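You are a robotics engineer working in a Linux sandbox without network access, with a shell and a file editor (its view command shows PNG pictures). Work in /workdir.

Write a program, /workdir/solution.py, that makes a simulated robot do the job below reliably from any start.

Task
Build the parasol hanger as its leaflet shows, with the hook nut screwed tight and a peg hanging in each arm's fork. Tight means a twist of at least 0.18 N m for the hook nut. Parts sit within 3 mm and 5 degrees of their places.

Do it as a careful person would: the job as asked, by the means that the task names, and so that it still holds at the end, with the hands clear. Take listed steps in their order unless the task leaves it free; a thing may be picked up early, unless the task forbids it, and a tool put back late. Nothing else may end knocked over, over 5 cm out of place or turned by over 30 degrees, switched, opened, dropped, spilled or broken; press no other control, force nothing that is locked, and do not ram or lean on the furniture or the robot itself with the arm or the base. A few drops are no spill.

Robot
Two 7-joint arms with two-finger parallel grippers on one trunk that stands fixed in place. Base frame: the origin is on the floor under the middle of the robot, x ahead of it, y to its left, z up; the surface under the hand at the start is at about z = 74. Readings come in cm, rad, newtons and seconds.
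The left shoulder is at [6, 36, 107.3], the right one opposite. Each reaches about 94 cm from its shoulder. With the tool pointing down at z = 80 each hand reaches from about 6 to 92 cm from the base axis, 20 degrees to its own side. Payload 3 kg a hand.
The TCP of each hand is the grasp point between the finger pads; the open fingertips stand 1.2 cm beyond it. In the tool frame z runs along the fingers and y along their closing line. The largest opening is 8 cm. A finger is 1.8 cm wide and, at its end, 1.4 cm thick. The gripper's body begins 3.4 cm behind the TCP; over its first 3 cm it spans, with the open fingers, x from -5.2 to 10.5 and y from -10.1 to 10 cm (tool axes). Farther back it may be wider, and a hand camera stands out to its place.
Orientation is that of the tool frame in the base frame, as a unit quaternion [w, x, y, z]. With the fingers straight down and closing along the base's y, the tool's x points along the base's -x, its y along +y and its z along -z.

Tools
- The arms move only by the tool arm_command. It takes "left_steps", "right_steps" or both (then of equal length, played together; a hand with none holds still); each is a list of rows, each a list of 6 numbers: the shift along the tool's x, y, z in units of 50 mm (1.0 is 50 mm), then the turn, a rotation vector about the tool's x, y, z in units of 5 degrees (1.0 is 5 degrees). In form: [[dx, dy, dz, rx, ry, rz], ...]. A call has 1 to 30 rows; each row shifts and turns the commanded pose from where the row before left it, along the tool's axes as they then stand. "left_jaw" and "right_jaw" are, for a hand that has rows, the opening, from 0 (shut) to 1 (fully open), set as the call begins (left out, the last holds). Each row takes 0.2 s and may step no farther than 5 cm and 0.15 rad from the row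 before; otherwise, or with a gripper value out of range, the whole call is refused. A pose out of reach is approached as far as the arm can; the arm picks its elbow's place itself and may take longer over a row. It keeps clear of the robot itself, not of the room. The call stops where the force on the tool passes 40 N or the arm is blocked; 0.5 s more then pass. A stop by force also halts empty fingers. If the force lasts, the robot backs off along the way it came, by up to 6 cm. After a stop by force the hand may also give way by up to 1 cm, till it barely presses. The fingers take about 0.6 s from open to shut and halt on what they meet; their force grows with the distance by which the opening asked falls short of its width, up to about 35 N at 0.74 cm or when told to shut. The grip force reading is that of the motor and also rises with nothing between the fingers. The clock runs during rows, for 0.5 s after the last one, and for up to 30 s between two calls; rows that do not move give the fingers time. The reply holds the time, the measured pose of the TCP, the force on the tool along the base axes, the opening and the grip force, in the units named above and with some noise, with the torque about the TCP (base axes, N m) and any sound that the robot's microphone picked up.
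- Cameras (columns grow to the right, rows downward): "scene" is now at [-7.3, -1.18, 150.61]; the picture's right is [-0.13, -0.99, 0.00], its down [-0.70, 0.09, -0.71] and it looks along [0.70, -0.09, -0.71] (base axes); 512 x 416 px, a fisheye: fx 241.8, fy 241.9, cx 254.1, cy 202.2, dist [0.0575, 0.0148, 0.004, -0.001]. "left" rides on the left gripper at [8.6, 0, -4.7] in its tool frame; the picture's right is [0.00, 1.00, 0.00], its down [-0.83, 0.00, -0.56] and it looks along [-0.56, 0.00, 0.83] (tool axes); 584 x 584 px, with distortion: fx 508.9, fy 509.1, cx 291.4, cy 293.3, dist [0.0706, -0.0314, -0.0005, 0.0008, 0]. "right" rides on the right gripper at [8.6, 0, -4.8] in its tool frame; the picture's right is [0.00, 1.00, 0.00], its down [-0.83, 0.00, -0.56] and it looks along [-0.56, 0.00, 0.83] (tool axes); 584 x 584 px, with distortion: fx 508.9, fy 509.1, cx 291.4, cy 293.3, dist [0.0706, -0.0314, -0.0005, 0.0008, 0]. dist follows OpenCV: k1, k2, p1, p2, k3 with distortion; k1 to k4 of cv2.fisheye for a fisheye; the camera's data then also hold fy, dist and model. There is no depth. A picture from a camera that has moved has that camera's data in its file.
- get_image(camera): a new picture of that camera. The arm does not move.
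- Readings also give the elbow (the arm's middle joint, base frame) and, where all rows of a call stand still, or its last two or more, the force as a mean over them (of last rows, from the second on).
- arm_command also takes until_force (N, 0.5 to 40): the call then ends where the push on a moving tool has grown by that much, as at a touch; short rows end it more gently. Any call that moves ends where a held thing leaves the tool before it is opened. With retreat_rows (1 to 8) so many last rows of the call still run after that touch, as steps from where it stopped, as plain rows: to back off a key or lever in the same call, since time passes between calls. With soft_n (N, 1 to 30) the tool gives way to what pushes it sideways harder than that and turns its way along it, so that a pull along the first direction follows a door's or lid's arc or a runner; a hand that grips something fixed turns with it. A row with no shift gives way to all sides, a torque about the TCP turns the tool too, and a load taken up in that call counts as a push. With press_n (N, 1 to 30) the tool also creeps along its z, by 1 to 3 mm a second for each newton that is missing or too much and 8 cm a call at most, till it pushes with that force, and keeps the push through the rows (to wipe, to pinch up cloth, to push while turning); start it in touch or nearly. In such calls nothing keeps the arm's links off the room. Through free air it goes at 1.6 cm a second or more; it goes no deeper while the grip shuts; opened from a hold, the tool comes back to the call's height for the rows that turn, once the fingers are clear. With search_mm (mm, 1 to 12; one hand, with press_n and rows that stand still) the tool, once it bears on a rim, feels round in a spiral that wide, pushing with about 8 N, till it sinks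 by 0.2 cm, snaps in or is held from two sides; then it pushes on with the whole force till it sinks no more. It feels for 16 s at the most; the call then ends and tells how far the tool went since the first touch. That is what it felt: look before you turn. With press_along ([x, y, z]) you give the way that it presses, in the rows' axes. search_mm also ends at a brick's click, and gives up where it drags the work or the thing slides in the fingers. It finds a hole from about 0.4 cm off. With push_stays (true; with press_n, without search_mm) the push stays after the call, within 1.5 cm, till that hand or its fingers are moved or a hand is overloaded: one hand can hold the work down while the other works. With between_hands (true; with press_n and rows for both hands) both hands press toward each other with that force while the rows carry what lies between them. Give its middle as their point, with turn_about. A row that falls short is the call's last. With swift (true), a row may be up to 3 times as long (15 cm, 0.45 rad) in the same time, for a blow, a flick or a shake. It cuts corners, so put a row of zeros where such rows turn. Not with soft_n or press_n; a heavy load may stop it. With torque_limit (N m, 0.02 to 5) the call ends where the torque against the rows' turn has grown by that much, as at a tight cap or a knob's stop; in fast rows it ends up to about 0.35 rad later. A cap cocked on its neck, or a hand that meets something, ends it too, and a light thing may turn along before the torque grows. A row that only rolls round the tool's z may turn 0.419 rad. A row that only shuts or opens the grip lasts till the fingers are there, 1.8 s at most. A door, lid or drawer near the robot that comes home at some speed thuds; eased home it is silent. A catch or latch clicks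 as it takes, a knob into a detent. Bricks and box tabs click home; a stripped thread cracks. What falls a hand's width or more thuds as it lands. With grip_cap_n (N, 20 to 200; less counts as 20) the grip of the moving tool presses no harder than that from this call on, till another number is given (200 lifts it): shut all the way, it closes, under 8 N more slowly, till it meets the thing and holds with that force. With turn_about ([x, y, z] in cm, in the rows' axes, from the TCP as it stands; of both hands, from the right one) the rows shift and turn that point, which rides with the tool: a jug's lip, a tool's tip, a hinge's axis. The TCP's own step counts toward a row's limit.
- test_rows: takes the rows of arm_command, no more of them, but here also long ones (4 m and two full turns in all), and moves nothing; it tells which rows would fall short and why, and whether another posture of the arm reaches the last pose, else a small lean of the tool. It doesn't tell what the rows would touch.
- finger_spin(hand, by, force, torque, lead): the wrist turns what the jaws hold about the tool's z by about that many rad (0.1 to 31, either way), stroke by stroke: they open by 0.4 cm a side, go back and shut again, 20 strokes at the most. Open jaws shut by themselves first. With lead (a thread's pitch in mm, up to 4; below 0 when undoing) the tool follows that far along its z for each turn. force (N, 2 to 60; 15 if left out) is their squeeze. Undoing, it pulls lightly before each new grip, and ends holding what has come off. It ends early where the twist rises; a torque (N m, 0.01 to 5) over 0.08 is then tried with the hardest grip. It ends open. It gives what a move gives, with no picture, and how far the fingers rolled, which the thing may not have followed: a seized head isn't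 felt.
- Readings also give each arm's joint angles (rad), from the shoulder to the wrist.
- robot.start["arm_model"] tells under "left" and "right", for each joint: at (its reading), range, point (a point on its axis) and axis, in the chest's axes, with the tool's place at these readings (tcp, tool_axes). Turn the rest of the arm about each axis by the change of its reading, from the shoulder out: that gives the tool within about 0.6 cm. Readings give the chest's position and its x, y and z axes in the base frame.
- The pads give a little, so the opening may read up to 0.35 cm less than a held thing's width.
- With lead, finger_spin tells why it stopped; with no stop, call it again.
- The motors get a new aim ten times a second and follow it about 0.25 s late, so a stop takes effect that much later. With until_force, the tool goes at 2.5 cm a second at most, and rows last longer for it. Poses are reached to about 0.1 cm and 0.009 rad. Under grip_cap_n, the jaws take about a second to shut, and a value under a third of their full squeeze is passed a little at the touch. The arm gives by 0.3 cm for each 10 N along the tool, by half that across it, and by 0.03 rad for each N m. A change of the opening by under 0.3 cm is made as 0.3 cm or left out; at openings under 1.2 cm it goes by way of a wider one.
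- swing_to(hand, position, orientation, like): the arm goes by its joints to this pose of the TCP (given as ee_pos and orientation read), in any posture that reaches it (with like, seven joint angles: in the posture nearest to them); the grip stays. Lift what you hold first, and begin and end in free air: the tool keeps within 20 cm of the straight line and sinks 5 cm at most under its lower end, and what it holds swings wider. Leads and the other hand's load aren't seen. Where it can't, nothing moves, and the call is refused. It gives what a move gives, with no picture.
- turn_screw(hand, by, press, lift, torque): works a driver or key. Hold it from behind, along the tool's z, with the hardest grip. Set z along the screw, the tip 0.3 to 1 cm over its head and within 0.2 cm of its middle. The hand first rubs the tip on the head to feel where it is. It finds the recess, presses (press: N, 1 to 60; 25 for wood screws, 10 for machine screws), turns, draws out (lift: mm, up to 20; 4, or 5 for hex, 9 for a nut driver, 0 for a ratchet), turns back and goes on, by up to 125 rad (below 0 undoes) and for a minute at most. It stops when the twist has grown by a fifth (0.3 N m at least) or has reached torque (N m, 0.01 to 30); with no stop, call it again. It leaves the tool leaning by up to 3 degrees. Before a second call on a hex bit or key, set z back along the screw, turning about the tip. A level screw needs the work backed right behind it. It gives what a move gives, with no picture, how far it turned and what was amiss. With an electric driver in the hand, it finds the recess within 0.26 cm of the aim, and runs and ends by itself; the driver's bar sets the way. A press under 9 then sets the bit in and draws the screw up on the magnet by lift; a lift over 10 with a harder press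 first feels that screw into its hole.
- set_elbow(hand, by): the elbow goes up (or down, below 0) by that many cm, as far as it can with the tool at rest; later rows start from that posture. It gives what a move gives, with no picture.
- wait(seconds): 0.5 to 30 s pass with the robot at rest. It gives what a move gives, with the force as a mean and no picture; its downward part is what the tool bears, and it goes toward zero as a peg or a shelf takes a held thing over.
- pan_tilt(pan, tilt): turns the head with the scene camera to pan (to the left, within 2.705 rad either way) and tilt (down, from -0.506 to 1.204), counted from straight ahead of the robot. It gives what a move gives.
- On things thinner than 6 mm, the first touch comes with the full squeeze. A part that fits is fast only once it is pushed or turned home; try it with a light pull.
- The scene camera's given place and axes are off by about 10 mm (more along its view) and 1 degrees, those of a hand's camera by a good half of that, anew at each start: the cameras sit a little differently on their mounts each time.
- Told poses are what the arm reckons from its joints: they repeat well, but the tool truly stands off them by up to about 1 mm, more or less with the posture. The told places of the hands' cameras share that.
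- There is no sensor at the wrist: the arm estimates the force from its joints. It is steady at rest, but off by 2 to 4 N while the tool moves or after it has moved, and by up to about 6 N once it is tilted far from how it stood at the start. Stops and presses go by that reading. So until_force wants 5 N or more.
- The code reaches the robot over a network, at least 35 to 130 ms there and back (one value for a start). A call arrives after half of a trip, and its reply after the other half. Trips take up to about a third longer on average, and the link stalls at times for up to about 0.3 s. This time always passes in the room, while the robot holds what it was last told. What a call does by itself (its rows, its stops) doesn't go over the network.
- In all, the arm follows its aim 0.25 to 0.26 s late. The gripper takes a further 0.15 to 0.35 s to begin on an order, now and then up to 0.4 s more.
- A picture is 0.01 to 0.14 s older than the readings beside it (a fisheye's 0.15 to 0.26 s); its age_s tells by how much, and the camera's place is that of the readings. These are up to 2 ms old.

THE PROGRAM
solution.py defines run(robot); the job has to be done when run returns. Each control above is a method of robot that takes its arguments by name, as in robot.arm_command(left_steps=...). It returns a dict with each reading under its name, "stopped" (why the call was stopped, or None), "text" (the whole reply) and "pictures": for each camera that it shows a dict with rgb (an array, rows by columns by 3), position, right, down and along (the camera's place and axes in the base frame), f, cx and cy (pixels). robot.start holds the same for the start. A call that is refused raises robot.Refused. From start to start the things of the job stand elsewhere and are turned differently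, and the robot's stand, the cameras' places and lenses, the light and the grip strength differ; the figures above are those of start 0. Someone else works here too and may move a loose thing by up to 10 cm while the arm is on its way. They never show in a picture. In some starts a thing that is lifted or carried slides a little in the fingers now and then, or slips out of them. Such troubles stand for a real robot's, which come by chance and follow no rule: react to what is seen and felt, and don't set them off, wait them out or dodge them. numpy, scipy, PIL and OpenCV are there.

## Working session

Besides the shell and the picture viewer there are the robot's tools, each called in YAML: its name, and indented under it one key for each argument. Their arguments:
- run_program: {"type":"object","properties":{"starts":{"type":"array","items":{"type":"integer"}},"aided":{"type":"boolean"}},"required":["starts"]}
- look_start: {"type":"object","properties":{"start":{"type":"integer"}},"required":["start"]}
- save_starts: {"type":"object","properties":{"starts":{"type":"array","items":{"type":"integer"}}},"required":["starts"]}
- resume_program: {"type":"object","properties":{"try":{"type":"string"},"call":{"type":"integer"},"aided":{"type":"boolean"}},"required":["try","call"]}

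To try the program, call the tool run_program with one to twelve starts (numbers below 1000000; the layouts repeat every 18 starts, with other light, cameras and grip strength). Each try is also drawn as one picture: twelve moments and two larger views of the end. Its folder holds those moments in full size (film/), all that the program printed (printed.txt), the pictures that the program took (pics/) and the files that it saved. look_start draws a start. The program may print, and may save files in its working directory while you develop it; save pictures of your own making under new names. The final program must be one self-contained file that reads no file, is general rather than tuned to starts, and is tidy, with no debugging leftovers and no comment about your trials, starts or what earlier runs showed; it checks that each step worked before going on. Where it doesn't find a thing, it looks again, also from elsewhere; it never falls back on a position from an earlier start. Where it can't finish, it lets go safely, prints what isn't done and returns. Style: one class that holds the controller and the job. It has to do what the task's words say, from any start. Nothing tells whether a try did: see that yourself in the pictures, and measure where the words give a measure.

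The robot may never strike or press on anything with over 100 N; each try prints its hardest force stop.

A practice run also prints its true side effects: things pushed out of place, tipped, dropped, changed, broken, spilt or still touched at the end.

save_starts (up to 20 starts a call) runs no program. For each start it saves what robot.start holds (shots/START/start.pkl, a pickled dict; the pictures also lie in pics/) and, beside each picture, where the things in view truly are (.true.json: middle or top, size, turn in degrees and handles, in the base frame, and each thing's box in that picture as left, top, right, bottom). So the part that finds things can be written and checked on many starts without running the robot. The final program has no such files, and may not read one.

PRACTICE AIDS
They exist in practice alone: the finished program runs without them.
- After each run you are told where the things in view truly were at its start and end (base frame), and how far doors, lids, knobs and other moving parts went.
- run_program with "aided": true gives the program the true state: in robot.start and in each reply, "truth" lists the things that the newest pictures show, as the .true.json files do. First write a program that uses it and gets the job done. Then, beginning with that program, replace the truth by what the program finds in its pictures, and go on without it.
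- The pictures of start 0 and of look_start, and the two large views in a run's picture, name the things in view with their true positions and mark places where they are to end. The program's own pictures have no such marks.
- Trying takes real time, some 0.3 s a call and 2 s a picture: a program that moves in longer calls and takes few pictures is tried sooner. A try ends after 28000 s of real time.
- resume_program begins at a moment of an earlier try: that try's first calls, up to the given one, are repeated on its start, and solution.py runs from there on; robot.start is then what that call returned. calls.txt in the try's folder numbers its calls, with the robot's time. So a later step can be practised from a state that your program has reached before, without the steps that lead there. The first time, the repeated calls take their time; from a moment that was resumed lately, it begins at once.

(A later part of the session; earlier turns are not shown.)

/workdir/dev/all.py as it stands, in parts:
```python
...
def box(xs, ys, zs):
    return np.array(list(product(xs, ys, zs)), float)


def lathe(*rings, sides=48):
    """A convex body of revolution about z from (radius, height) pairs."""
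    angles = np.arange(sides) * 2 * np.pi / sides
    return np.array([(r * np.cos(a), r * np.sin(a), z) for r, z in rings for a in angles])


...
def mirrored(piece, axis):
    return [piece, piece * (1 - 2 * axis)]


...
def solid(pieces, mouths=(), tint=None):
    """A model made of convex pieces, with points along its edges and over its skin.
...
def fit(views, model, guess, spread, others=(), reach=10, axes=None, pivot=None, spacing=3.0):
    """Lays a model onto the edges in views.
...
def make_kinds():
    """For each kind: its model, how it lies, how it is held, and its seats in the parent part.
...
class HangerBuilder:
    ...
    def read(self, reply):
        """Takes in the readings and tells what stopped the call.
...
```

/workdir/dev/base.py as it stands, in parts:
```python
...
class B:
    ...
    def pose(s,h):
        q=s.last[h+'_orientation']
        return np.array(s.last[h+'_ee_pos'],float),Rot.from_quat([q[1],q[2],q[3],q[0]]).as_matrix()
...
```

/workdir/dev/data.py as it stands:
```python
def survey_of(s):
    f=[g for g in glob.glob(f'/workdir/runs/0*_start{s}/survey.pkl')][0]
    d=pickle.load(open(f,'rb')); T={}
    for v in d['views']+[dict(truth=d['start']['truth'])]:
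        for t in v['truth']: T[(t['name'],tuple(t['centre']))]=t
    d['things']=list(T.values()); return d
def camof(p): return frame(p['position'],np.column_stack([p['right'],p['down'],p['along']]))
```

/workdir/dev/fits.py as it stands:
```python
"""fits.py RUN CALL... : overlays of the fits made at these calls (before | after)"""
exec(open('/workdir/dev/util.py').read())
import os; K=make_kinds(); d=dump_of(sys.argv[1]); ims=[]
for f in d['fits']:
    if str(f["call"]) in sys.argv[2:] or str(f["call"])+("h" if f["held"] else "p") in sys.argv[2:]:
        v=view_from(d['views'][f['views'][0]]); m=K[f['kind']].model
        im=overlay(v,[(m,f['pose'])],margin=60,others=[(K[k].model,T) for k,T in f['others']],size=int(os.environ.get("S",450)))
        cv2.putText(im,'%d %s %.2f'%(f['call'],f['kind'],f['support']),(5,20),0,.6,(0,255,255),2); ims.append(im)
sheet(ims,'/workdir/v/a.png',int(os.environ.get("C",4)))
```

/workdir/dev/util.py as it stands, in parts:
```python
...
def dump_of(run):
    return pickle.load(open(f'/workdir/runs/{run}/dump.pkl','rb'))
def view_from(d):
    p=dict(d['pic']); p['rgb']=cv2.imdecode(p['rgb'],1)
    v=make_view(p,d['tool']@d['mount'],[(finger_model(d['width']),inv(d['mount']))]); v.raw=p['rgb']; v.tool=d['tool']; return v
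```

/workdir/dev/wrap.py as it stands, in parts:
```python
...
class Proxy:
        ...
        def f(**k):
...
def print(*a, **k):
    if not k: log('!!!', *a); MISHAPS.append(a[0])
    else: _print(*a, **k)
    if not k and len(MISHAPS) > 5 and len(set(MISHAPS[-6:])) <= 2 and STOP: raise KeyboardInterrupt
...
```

```bash
cd /workdir; grep -n "met something" runs/015_start7/log.txt | head -3; n=$(grep -n "met something" runs/015_start7/log.txt | head -1 | cut -d: -f1); sed -n "$((n-7)),$((n+8))p" runs/015_start7/log.txt | sed -e 's/stops so far: [0-9]*, the hardest at [0-9]* N//' | cut -c1-330; cat dev/plan.py
```

```text
604:!!! Mishap: the left hand met something on its way in
609:!!! Mishap: the left hand met something as it drew back
644:!!! Mishap: the right hand met something on its way in
   #419 785.4 arm_c l 9 {'until_force': 8} [41.21, -12.78, 76.23] F [-0.7, -0.4, 1.6] Tz 0.0 w 2.36   
   #420 786.5 arm_c l 1 {'left_jaw': 0.0} [41.21, -12.78, 76.22] F [-0.6, -0.4, 1.8] Tz 0.0 w 0.5   
   #421 788.1 arm_c l 5  [41.24, -12.78, 83.21] F [-1.1, -1.1, 1.2] Tz 0.18 w 0.5   
> insert left (8)
   #422 789.0 arm_c l 1  [41.28, -12.79, 87.23] F [0.3, -1.4, 0.1] Tz -0.12 w 0.5   
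   #423 794.5 swing l   [71.64, 0.99, 98.87] F [-0.8, -1.2, 0.8] Tz 0.25 w 0.5   dq 0.01
   #424 795.4 arm_c l 2  [71.66, 0.97, 95.48] F [0.7, -1.8, 10.2] Tz 0.28 w 0.5   
!!! Mishap: the left hand met something on its way in
CHECKPOINT 424
> put_aside left
> set_down left (54)
   #425 797.0 arm_c l 1  [71.64, 1.05, 98.75] F [-1.2, -0.4, 0.9] Tz 0.1 w 0.5   
!!! Mishap: the left hand met something as it drew back
CHECKPOINT 425
> put_aside left
> set_down left (54)
"""kinematic dry run of the planner on the surveyed layouts"""
__name__='x'; exec(open('dev/det.py').read())
import os
class Fake:
    class Refused(Exception): pass
    def __init__(s,start):
        s.start=start; chest=frame(start['chest position'],np.transpose(start['chest axes']))
        s.L={h:make_limb(start['arm_model'][h],chest) for h in('left','right')}; s.q={h:s.L[h].at.copy() for h in s.L}; s.T={h:s.L[h].tool for h in s.L}; s.w={h:8 for h in s.L}; s.short=0
    def reply(s):
        r=dict(stopped=None,text='',t=0)
        for h in s.L:
            *x,w=Rotation.from_matrix(s.T[h][:3,:3]).as_quat()
            r.update({h+'_orientation':[w,*x],h+'_ee_pos':s.T[h][:3,3],h+'_joint angles':s.q[h],h+'_gripper_width':s.w[h],h+'_force':[0,0,0],h+'_ft_torque':[0,0,0]})
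        return r
    def wait(s,**k): return s.reply()
    def swing_to(s,hand,position,orientation,like):
        s.T[hand]=frame(position,Rotation.from_quat([*orientation[1:],orientation[0]]).as_matrix()); s.q[hand]=np.array(like); return s.reply()
    def arm_command(s,**k):
        for h in s.L:
            for r in k.get(h+'_steps',[]): s.T[h]=s.T[h]@shift(*(5*np.array(r[:3])))@twist(np.radians(5)*np.array(r[3:]))
            if h+'_steps' in k:
                q,ok=solve_joints(s.L[h],s.T[h][None],s.q[h][None],20); s.q[h]=q[0]; s.short+=not ok[0]
            if h+'_jaw' in k: s.w[h]=8*k[h+'_jaw'] or s.want
        return s.reply()
class Dry(HangerBuilder):
    def look(s,h): return None
    def measure(s,t,*a,**k): return Record(pose=t.pose,support=1,count=100,covariance=1e-4*np.eye(6))
    def grasp(s,h,t,g,o): s.robot.want=g.width-.1; return super().grasp(h,t,g,o)
    def fetch(s,p):
        s.out.append(f"{p.thing.kind.name[:2]}{p.hand.name[0].upper()}{'>' if p.passing else ''}{'~' if apart(p.grip.pose,p.grip.entry)[1]>3 else ''}{p.cost:.0f}"); return super().fetch(p)
    def set_down(s,h,p): s.out[-1]+='*'; return super().set_down(h,p)
    def travel(s,h,g,detour=True):
        if not detour: s.out[-1]+='d'
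        return super().travel(h,g,detour)
    def screw(s,*a,**k): pass
    def push(s,*a,**k): return True
    def confirm(s,*a,**k): return True
for n in map(int,sys.argv[1:]):
    d,V=views_of(n); t=time.time(); b=Dry(Fake(d['start'])); b.out=['']
    b.things=[Record(kind=b.kinds[k],pose=b.grounded(b.kinds[k],p),seat=None,lost=False,number=next(b.numbers)) for k,p in pickle.load(open(f'dev/found{n}.pkl','rb'))]; b.bare=bare_ground(V,74.,b.things)
    try:
        for name in STEPS:
            if name in('post','hub'): b.clear_way(99)
            while b.of_kind(name,False) and len(b.out)<40: b.add(name)
    except RuntimeError as e:
        import traceback; b.out.append(str([f.name+str(f.lineno) for f in traceback.extract_tb(e.__traceback__)][2:]))
        b.out.append('FAIL '+str(e)+str([t.pose[:3,3].round() for t in b.of_kind(name,False)]))
    print(n,' '.join(b.out),f'{time.time()-t:.0f}s short',b.robot.short,flush=True)
    if os.environ.get('WHY') and 'FAIL' in b.out[-1]:
        for th in b.of_kind(name,False):
            sc=b.scene([th]); print('  ',name,th.pose[:3,3].round(),'head',round(heading(th.pose[:3,0])),'picks',len(b.carrying_picks(th)),'spots',len(b.spots(th,np.eye(4))))
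            rows=[]
            for h in b.hands:
                G=th.kind.grips+carrying_grips(th,74.,SKEWS[::3])
                for gi,g in enumerate(G):
                    W=np.array(backed_off([o@th.pose@g.entry for o in [np.eye(4),*LIFT]])); q,c=postures(h.limb,W[:1])
                    if not np.isfinite(c[0]): continue
                    q,ok=solve_joints(h.limb,W,np.tile(q,(5,1)),20)
                    tr=np.array([tool_room(sc,w,g.opening) for w in W]); lr=limb_room(sc,h.limb,q)
                    rows.append((min(tr.min(),lr.min())-5*(not ok.all()),h.name,gi<len(th.kind.grips),round(angle_between(W[0][:3,2],-Z)),round(heading(W[0][:3,0])),tr.round(1),lr.round(1),ok.all()))
            for r in sorted(rows,key=lambda r:-r[0])[:2]: print('      ',*r[1:])
```

```bash
cd /workdir; cp -r src dev/src_015; cat dev/det.py; grep -n "STOCK" runs/015_start1/log.txt | cut -c1-60 | head -5; grep -o "hub\[[^]]*\]" runs/015_start1/log.txt | head -3
```

```text
exec(open('dev/util.py').read()); exec(open('dev/data.py').read())
t=time.time(); K=make_kinds(); print(time.time()-t); MO=pickle.load(open('dev/mounts.pkl','rb')); FM=finger_model(8)
NAMES={'parasol post':'post','parasol hub':'hub','locking disc':'disc','parasol arm':'arm','hanging peg':'peg','hook nut':'nut'}
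COUNT=dict(leaflet=1,foot=1,arm=8,nut=1,peg=8,disc=1,hub=1,post=1)
def views_of(s):
    d=survey_of(s); V=[]
    for v in d['views']:
        if v['name'][0]!='s': continue
        told=MO[s,v['hand'],'told']; mount=MO[s,v['hand']]@told
        w=make_view(v['pic'],camof(v['pic'])@inv(told)@mount,[(FM,inv(mount))]); w.raw=v['pic']['rgb']; V.append(w)
    return d,V
if __name__=='__main__':
  for s in map(int,sys.argv[1:]):
    d,V=views_of(s); known=[]; line=f'{s}:'
    for n,c in COUNT.items():
        t=time.time(); P=search(V,K[n],K[n].rests,c,74.,known) if n!='leaflet' else [find_leaflet(V,K[n].model,74.)]; known+=[Record(kind=K[n],name=n,pose=p) for p in P]
        tr=np.array([a['centre'] for a in d['things'] if NAMES.get(a['name'])==n]); mids=np.array([apply(p,K[n].model.middle) for p in P])
        sup=[fit(best_views(V,m,4),K[n].model,p,K[n].spread,[(k.kind.model,k.pose) for k in known if k.pose is not p],reach=2.5).support for p,m in zip(P,mids)]
        e=norm(tr[:,None]-mids[None],axis=2).min(1).max().round(2) if len(tr) and len(P) else (np.r_[mids[0],heading(P[0][:3,0])].round().astype(int).tolist() if len(P) else None)
        line+=f' {n[:3]}{"" if len(P)==c else "!!"} {e if np.isscalar(e) else P and P[0][2,2].round(1)}/{min(sup+[1]):.2f}/{time.time()-t:.0f}' if n not in ('leaflet','foot') else ''
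    print(line,'rolls',[int(round(np.degrees(np.arctan2(k.pose[2,1],k.pose[2,2])))) for k in known if k.name=='arm' and k.pose[2,2]<.95],flush=True)
    pickle.dump([(k.name,k.pose) for k in known],open(f'dev/found{s}.pkl','wb'))
54:   STOCK table 74.06 leaflet[87.43 10.96 74.14|-0.0 0.0 0
177:   STOCK table 74.06 leaflet[87.43 10.96 74.14|-0.0 0.0 
277:   STOCK table 74.06 leaflet[87.43 10.96 74.14|-0.0 0.0 
327:   STOCK table 74.06 leaflet[87.43 10.96 74.14|-0.0 0.0 
1022:   STOCK table 74.06 leaflet[87.43 10.96 74.14|-0.0 0.0
hub[81.82 16.96 74.09|0.6 -0.2 14.4]
hub[81.82 16.96 74.09|0.6 -0.2 14.4]
hub[81.82 16.96 74.09|0.6 -0.2 14.4]
```

```bash
cd /workdir; grep -h "search_mm" runs/01[2-4]*/log.txt | cut -c1-420 | head -3; S=560 C=3 python dev/fits.py 016_start14 707 716h 701
```

```text
   #240 382.6 arm_c l 3 {'press_n': 6, 'search_mm': 4} [55.31, 5.24, 91.31] F [1.9, 1.8, 8.5] Tz 0.05 w 0.55  the left tool went since the first touch: [-0.12, -0.33, -0.15] 
   #251 413.7 arm_c l 3 {'press_n': 6, 'search_mm': 4} [55.33, 5.82, 91.26] F [-1.3, 0.0, 6.4] Tz 0.06 w 0.55  the left tool went since the first touch: [-0.15, 0.14, -0.12] 
```

View /workdir/v/a.png

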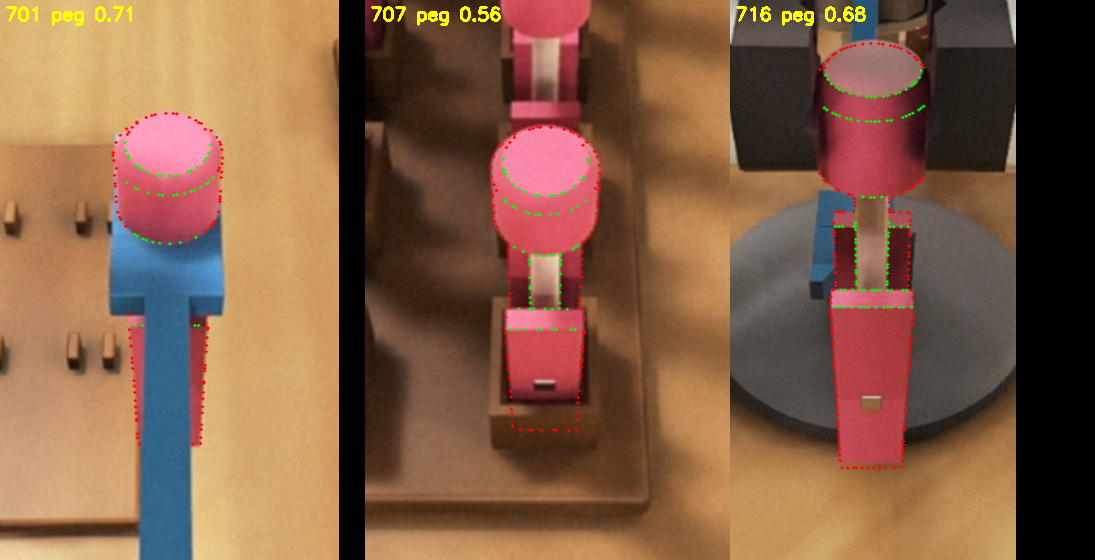

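```bash
cd /workdir; cat > /tmp/t.py <<'EOF'
exec(open('/workdir/dev/util.py').read()); K=make_kinds(); d=dump_of('016_start14')
def pm(R=.75,w=.6,st=.24):
    leg = np.vstack([box((0.05, 0.74), (-w, w), (2.2,)), box((0.7, 1.05), (-w, w), (4.7,))])
    return solid([lathe((R, 6.35), (R, 7.4), (R-.17, 7.6), sides=24), lathe((st, 2.2), (st, 6.45), sides=16), box((-0.74, 0.74), (-w, w), (0, 2.3))] + mirrored(leg, X), tint="pink")
F=[f for f in d['fits'] if f['kind']=='peg' and not f['held'] and f['pose'][2,3]<76]
V=[view_from(d['views'][f['views'][0]]) for f in F]
for a in [(.75,.6),(.76,.6),(.77,.6),(.76,.61),(.77,.615),(.78,.62)]:
    m=pm(*a); R=[fit([v],m,f['pose'],K['peg'].spread,reach=6) for f,v in zip(F,V)]
    print(a,np.round([r.pose[2,3] for r in R],2),np.mean([r.support for r in R]).round(3))
EOF
python /tmp/t.py
```

```text
(0.75, 0.6) [75.05 75.   75.04 75.05 75.04 75.2 ] 0.542
(0.76, 0.6) [74.97 74.89 74.93 74.94 74.93 74.95] 0.551
(0.77, 0.6) [74.83 74.78 74.82 74.82 74.82 74.77] 0.545
(0.76, 0.61) [74.92 74.85 74.9  74.91 74.9  75.  ] 0.543
(0.77, 0.615) [74.74 74.73 74.77 74.78 74.78 74.81] 0.524
(0.78, 0.62) [74.59 74.62 74.64 74.67 74.64 74.58] 0.542
```

```bash
cd /workdir; ls; ls src dev; wc -l src/*.py; cat src/00_head.py src/10_solids.py
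```

```text
dev
pics
runs
shots
solution.py
src
start0
v
dev:
all.py
base.py
build.sh
cal0.py
data.py
det.py
extra.py
fits.py
found0.pkl
found1.pkl
found10.pkl
found11.pkl
found12.pkl
found13.pkl
found14.pkl
found15.pkl
found16.pkl
found17.pkl
found2.pkl
found3.pkl
found4.pkl
found5.pkl
found6.pkl
found7.pkl
found8.pkl
found9.pkl
he_foot.pkl
lg
loadshow.py
loadtest.py
m_arm.py
m_fin.py
m_hub.py
m_rest.py
mont.py
mounts.pkl
ms
pics.py
plan.py
show.py
slid.py
src_015
t.py
t2.py
util.py
why.py
wrap.py

src:
00_head.py
10_solids.py
20_parts.py
30_vision.py
35_search.py
38_kinds.py
40_limbs.py
45_room.py
60_builder.py
   84 src/00_head.py
   89 src/10_solids.py
   56 src/20_parts.py
  205 src/30_vision.py
  114 src/35_search.py
  100 src/38_kinds.py
   67 src/40_limbs.py
  129 src/45_room.py
  600 src/60_builder.py
 1444 total
"""Builds the parasol hanger: post, hub, eight arms, locking disc, hook nut and eight pegs.

Lengths are in cm and poses are 4 x 4 matrices in the base frame unless said otherwise. Parts are
located by fitting their models to the edges in the hand cameras' pictures, and every move is
checked against a model of what stands on the table.
"""
from itertools import product
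from types import SimpleNamespace as Record

import cv2
import numpy as np
from scipy.optimize import least_squares
from scipy.spatial import ConvexHull, cKDTree
from scipy.spatial.transform import Rotation

X, Y, Z = np.eye(3)
inv = np.linalg.inv
norm = np.linalg.norm


# ---------------------------------------------------------------- geometry

def shift(x=0.0, y=0.0, z=0.0):
    pose = np.eye(4)
    pose[:3, 3] = x, y, z
    return pose


def twist(rotvec, about=(0, 0, 0)):
    """The turn by a rotation vector (rad) about a point."""
    pose = np.eye(4)
    pose[:3, :3] = cv2.Rodrigues(np.asarray(rotvec, float))[0]
    pose[:3, 3] = about - pose[:3, :3] @ about
    return pose


def turn(axis, degrees, about=(0, 0, 0)):
    return twist(np.radians(degrees) * np.asarray(axis, float), about)


def frame(origin, axes):
    pose = shift(*origin)
    left, _, right = np.linalg.svd(np.asarray(axes, float))
    pose[:3, :3] = left @ right
    return pose


def apply(pose, points):
    return np.asarray(points, float) @ pose[:3, :3].T + pose[:3, 3]


def unit(vectors):
    return vectors / np.maximum(norm(vectors, axis=-1, keepdims=True), 1e-12)


def rotvec_of(pose):
    return Rotation.from_matrix(pose[:3, :3]).as_rotvec()


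def angle_between(a, b):
    return np.degrees(np.arccos(np.clip(unit(a) @ unit(b), -1, 1)))


def heading(vector):
    return np.degrees(np.arctan2(vector[1], vector[0]))


def blend(a, b, share):
    """The pose that lies that share of the straight way from a to b."""
    pose = a @ twist(share * rotvec_of(inv(a) @ b))
    pose[:3, 3] = a[:3, 3] + share * (b[:3, 3] - a[:3, 3])
    return pose


def apart(a, b):
    """Distance (cm) and angle (degrees) between two poses."""
    return norm(a[:3, 3] - b[:3, 3]), np.degrees(norm(rotvec_of(inv(a) @ b)))


def close(a, b, distance, angle):
    """Whether two poses lie within that distance (cm) and angle (degrees) of each other."""
    return np.all(np.less(apart(a, b), (distance, angle)))


# ---------------------------------------------------------------- solid models

def box(xs, ys, zs):
    return np.array(list(product(xs, ys, zs)), float)


def lathe(*rings, sides=48):
    """A convex body of revolution about z from (radius, height) pairs."""
    angles = np.arange(sides) * 2 * np.pi / sides
    return np.array([(r * np.cos(a), r * np.sin(a), z) for r, z in rings for a in angles])


def square(*rings):
    """A convex body of square section from (half width, height) pairs."""
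    return np.vstack([box((-r, r), (-r, r), (z,)) for r, z in rings])


def mirrored(piece, axis):
    return [piece, piece * (1 - 2 * axis)]


def rod(a, b, radius):
    a, b = np.array(a, float), np.array(b, float)
    along = unit(b - a)
    return apply(frame(a, np.column_stack([np.cross(Y, along), Y, along])),
                 lathe((radius, 0), (radius, norm(b - a)), sides=20))


def solid(pieces, mouths=(), tint=None):
    """A model made of convex pieces, with points along its edges and over its skin.

    A mouth is the outline of an opening in a face, given with that face's normal.
    """
    planes, edges, skin = [], [], []
    for piece in pieces:
        hull = ConvexHull(piece)
        face = np.argmax(hull.equations[:, :3] @ hull.equations[:, :3].T > 1 - 1e-7, axis=1)
        planes.append(hull.equations[np.unique(face)])
        for i, (corners, neighbours) in enumerate(zip(hull.simplices, hull.neighbors)):
            for k, j in enumerate(neighbours):
                if i < j and face[i] != face[j]:
                    edges.append((*piece[np.delete(corners, k)], *hull.equations[[i, j], :3]))
            a, b, c = piece[corners]
            steps = int(max(norm(b - a), norm(c - a), norm(c - b)) / 0.5) + 1
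            u, v = np.mgrid[:steps + 1, :steps + 1].reshape(2, -1, 1) / steps
            skin.append((a + u * (b - a) + v * (c - a))[(u + v)[:, 0] <= 1 + 1e-9])
    model = Record(planes=np.vstack(planes), first=np.cumsum([0] + [len(p) for p in planes[:-1]]),
                   pieces=pieces, corners=np.vstack(pieces), tint=tint)
    samples = []
    for a, b, n1, n2 in edges + [(a, b, normal, unit(ring.mean(0) - (a + b) / 2))
                                 for ring, normal in mouths for a, b in zip(ring, np.roll(ring, 1, 0))]:
        count = int(norm(b - a) / 0.06) + 1
        points = a + (np.arange(count)[:, None] + 0.5) / count * (b - a)
        samples.append(np.hstack([points, np.tile(np.r_[unit(b - a), n1, n2], (count, 1))]))
    samples = np.vstack(samples)
    point, n1, n2 = samples[:, :3], samples[:, 6:9], samples[:, 9:]
    keep = np.ones(len(point), bool)
    for a, b in ((n1, n2), (n2, n1)):
        outward = unit(b - a * np.sum(a * b, axis=1, keepdims=True))
        keep &= depth_in(model, point + 0.02 * outward - 0.002 * a) < 0
    keep |= np.any([cKDTree(ring).query(point)[0] < norm(ring[0] - ring[1]) for ring, _ in mouths], axis=0) & (
        np.arange(len(point)) >= sum(int(norm(e[1] - e[0]) / 0.06) + 1 for e in edges))
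    order = np.random.default_rng(0).permutation(np.flatnonzero(keep))
    model.point, model.tangent, model.n1, model.n2 = np.split(samples[order], 4, axis=1)
    model.sharp = np.sum(model.n1 * model.n2, axis=1) < 0.85
    skin = np.vstack(skin)
    skin = skin[np.argsort(-norm(skin - skin.mean(0), axis=1))]
    model.skin = skin[np.unique(np.floor(skin / 0.5), axis=0, return_index=True)[1]]
    model.middle = (model.corners.min(0) + model.corners.max(0)) / 2
    model.radius = norm(model.corners - model.middle, axis=1).max()
    return model


def depth_in(model, points):
    """How deep points lie in a model; below 0 they are at least that far outside it."""
    heights = points @ model.planes[:, :3].T + model.planes[:, 3]
    return -np.maximum.reduceat(heights, model.first, axis=1).min(axis=1)


def first_hit(model, eye, points):
    """The share of the way from the eye to each point at which the model is met, or infinity."""
    slope = (points - eye) @ model.planes[:, :3].T
    slope[np.abs(slope) < 1e-12] = 1e-12
    share = -(model.planes[:, :3] @ eye + model.planes[:, 3]) / slope
    enter = np.maximum.reduceat(np.where(slope < 0, share, 0), model.first, axis=1)
    leave = np.minimum.reduceat(np.where(slope > 0, share, np.inf), model.first, axis=1)
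    return np.where(enter < leave - 1e-5, enter, np.inf).min(axis=1)
```

```bash
cd /workdir; cat src/20_parts.py src/38_kinds.py
```

```text
# ---------------------------------------------------------------- the parts

def around(piece, count):
    return [apply(turn(Z, 360 * k / count), piece) for k in range(count)]


def foot_model():
    wall = [(s * x, x, z) for s in (1, -1) for x, z in ((1.43, 0.84), (1.43, 4.98), (0.92, 4.98), (0.72, 4.78), (0.72, 0.84))]
    return solid([lathe((8, 0), (7.8, 0.84), (1.5, 1.1), sides=96)] + around(np.array(wall), 4))


def post_model():
    return solid([lathe((1.6, 13.3), (1.6, 13.8)), square((0.55, 0), (0.7, 0.15), (0.7, 13.4)),
                  square((0.7, 13.7), (0.7, 15.95), (0.5, 16.15)), lathe((0.4, 16), (0.4, 18.1), (0.32, 18.2), sides=24)])


def hub_model():
    slant, corner = np.tan(np.pi / 8), 1 / np.cos(np.pi / 8)
    half_tooth = np.array([point for inner, gap, z in ((2.05, 0.32, 0.36), (2.05, 0.32, 2.2), (2.185, 0.455, 2.4))
                           for point in ((inner, gap, z), (inner, inner * slant, z), (2.71, gap, z), (2.71, 2.71 * slant, z))])
    core = apply(turn(Z, 22.5), lathe((1.43 * corner, 0.36), (1.43 * corner, 2.2), (1.295 * corner, 2.4), sides=8))
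    hole = np.vstack(around(np.array([(0.728, 0.728, 2.4)]), 4))
    return solid([lathe((2.94, 0), (2.94, 0.36)), core] + around(half_tooth, 8) + around(half_tooth * (1, -1, 1), 8),
                 [(hole, Z), (hole * (1, 1, 0), -Z)])


def arm_model():
    web = np.vstack([box((0.475, 9.45), (-0.3, 0.3), (0.04,)), box((0.475, 11.28), (-0.3, 0.3), (2,)),
                     box((11.28,), (-0.3, 0.3), (1.52,))])
    tip = np.vstack([box((13.47,), (0.3, 0.79), (1.52, 2)), box((14.17,), (0.54, 0.79), (1.78, 2.26))])
    return solid([web, box((0, 0.575), (-0.517, 0.517), (0.08, 2)), box((11.28, 12.37), (-0.79, 0.79), (1.52, 2))]
                 + mirrored(box((12.27, 13.47), (0.3, 0.79), (1.52, 2)), Y) + mirrored(tip, Y), tint="blue")


def disc_model():
    return solid([lathe((2.9, 0), (2.9, 0.88), sides=64)],
                 [(lathe((0.45, 0.88), sides=24), Z), (lathe((0.45, 0), sides=24), -Z)])


def nut_model():
    hook = [(0, 0, 1.9), (0, 0, 3.16)] + [(-1.58 * np.cos(a), 0, 5.14 + 1.58 * np.sin(a))
                                          for a in np.radians(np.linspace(-47, 190, 11))]
    return solid([lathe((1.5, 0), (1.5, 1.48), (1.27, 2))] + [rod(a, b, 0.33) for a, b in zip(hook, hook[1:])],
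                 [(lathe((0.43, 0), sides=24), -Z)], tint="blue")


def peg_model():
    leg = np.vstack([box((0.05, 0.74), (-0.6, 0.6), (2.2,)), box((0.7, 1.05), (-0.6, 0.6), (4.7,))])
    return solid([lathe((0.75, 6.35), (0.75, 7.4), (0.58, 7.6), sides=24), lathe((0.24, 2.2), (0.24, 6.45), sides=16),
                  box((-0.74, 0.74), (-0.6, 0.6), (0, 2.3))] + mirrored(leg, X), tint="pink")


def leaflet_model():
    return solid([np.vstack([box((0, 19.3), (-21, 21), (0,)), box((14.5,), (-21, 21), (26.5,))])])


# ---------------------------------------------------------------- what is known of each kind of thing

LEANS = (0, -12, 12, 24, 36)    # degrees about the closing line; above 0 the camera rises
SKEWS = list(product((0, -15, 15, -30, 30), (0, -8, 8, -15, 15, -22, 22)))


def level(step, period=360):
    return [turn(Z, angle)[:3, 0] for angle in range(0, period, step)]


def grips(tips, approach, closings, width, leans=LEANS, cost=0.0):
    """Ways to hold a part, as tool poses in its frame; tips is where the fingertips end.

    entry is the pose in which the fingers shut, and pose the one in which they then hold the part.
    """
    result = []
    for closing, lean in product(closings, leans):
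        sin, cos = np.sin(np.radians(abs(lean))), np.cos(np.radians(lean))
        dip = max(0.9 * sin + 1.2 * cos, 1.35 * sin + 0.7 * cos)
        pose = frame(tips, np.column_stack([np.cross(closing, approach), closing, approach])) @ shift(z=-dip) @ turn(Y, lean)
        result.append(Record(pose=pose, entry=pose, width=width, opening=min(width + 1.8, 8), cost=cost + (lean / 20) ** 2))
    return result


def carrying_grips(thing, table, skews=((0, 0),)):
    """Ways to lift a thing by its handles from above, however it lies.

    A skew is a yaw and a roll (degrees) of the closing line off the handle's own. The fingers then
    turn the thing as they shut, which lets the wide hand into tight places.
    """
    up, result = thing.pose[2, :3], []
    for point, closings, width, deepest in thing.kind.handles:
        closings = np.vstack([closings, np.negative(closings)])
        slopes = np.abs(closings @ up)
        for closing, (yaw, roll) in product(closings[slopes < min(slopes.min() + 0.02, 0.4)], skews):
            line = apply(turn(up, yaw) @ turn(unit(np.cross(up, closing)), roll), closing)
            nearest = closings[(closings @ line).argmax()]
            mismatch = angle_between(line, nearest)
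            opening = min(width + 1.6 + mismatch / 20, 8)
            depth = min(deepest, apply(thing.pose, point)[2] - table - 0.2 - (opening / 2 + 1.4) * abs(line @ up))
            approach = unit(line * (line @ up) - up)
            for grip in grips(point + depth * approach, approach, [line], width, (0, 12, 24, 36, 48), 0.5 + mismatch / 5):
                grip.pose = turn(unit(np.cross(line, nearest)), mismatch, point) @ grip.entry
                grip.opening = opening
                if depth > 0.1 and hand_room(apply(inv(grip.entry), thing.kind.model.skin), opening) > 0:
                    result.append(grip)
    return result


def make_kinds():
    """For each kind: its model, how it lies, how it is held, and its seats in the parent part.

    A seat's way lists the offsets from it through which the part comes, the last being the one
    at which the camera measures the part against its parent.
    """
    def kind(name, count, model, rests, lean=2, proof=0.42, fallen=(), push=0.1, **more):
        return name, Record(name=name, count=count, model=model, colour=model.tint or "pale", proof=proof, push=push,
                            rests=[rest(model, *way) for way in rests], fallen=[rest(model, *way) for way in fallen],
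                            spread=(1, 1, 0.5, lean, lean, 10), **more)

    def turned(seat, step):
        return [seat @ turn(Z, angle) for angle in range(0, 360, step)]

    def above(*heights):
        return [shift(z=height) for height in heights]

    upright = np.eye(4)
    post, peg, nut = post_model(), peg_model(), nut_model()
    return dict([
        kind("leaflet", 1, leaflet_model(), []),
        kind("foot", 1, foot_model(), [(upright, 15, 90, [lathe((8, 0.9))])], 0.3),
        kind("arm", 8, arm_model(), [(turn(X, roll), 6) for roll in (0, 94, -94, 180)], 6, 0.36,
             grips=grips((4, 0, 0.95), -Z, [Y], 0.6) + grips((6, 0, 0.95), -Z, [Y], 0.6, cost=1),
             handles=[((x, 0, 1.45), [Y], 0.6, 0.5) for x in (2.2, 4.5, 7, 9.3)]
             + [((0.3, 0, 1.45), [Y], 1.03, 0.5), ((12, 0, 1.85), [Y], 1.58, 0.9)]
             + [((x, 0, 1.02), [Z], 1.96, 1) for x in (2, 5.5, 8.6)],
             twins=[], parent="hub", way=above(2.35, 3.4), push=0.05,
             seats=[[turn(Z, angle) @ shift(1.5, 0, 0.32)] for angle in range(0, 360, 45)]),
        kind("nut", 1, nut, [(turn(X, 99.3) @ turn(Z, -8),), (turn(X, 99.3) @ turn(Z, 188),), (upright, 30, 360, nut.pieces[:1])], 6,
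             grips=grips((0, 0, 4.8), -Z, [Y, -Y], 0.66, [0]),
             handles=[((0, 0, 0.85), level(3, 180), 3.0, 1), ((0, 0, 6), [Y], 0.66, 1.2)]
             + [((0, 0, 5.14), [turn(Y, angle)[:3, 0]], 3.8, 1) for angle in range(-45, 46, 15)],
             twins=[turn(Z, 180)], parent="disc", way=above(1.5, 4), seats=[turned(shift(z=0.88), 30)]),
        kind("peg", 8, peg, [(upright, 30, 180, peg.pieces[:1])], 3, 0.3, [(turn(X, 90),), (turn(Y, 86),)],
             grips=grips((0, 0, 6.5), -Z, level(30), 1.5, (0, 20, 40, 55)),
             handles=[((0, 0, 1.3), [X], 1.48, 1), ((0, 0, 1.3), [Y], 1.2, 1)],
             twins=[turn(Z, angle) for angle in (45, 90, 135)], parent="arm", push=-0.1,
             way=[shift(z=0.65), shift(2.3, 0, 0.65), shift(3.3, 0, 4)], seats=[turned(shift(12.72, 0, -4.35), 180)]),
        kind("disc", 1, disc_model(), [(upright, 1, 1)], proof=0.5,
             grips=grips((0, 0, 0.2), -Z, level(30), 5.8), handles=[((0, 0, 0.44), level(10, 180), 5.8, 0.3)],
             twins=[], parent="hub", way=above(2.35, 5.5), seats=[turned(shift(z=2.4), 45)]),
        kind("hub", 1, hub_model(), [(upright, 15, 90, [lathe((2.8, 2))]), (turn(X, 180), 15, 90, [lathe((2.9, 0))])],
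             grips=grips((0, 0, 0.55), -Z, level(45), 5.42), handles=[((0, 0, 1.3), level(45, 180), 5.65, 0.7)],
             twins=[turn(Z, 45)], parent="post", way=above(4.8, 7.5), seats=[turned(shift(z=13.8), 90)]),
        kind("post", 1, post, [(upright, 30, 90, post.pieces[:1])], 1, fallen=[(turn(X, 86), 6)],
             grips=grips((0, 0, 13.95), -Z, level(90), 1.4), handles=[((0, 0, 7), [X, Y], 1.4, 1)],
             twins=[turn(Z, 45)], parent="foot", way=above(4.35, 6), seats=[turned(shift(z=1.15), 90)]),
    ])
```

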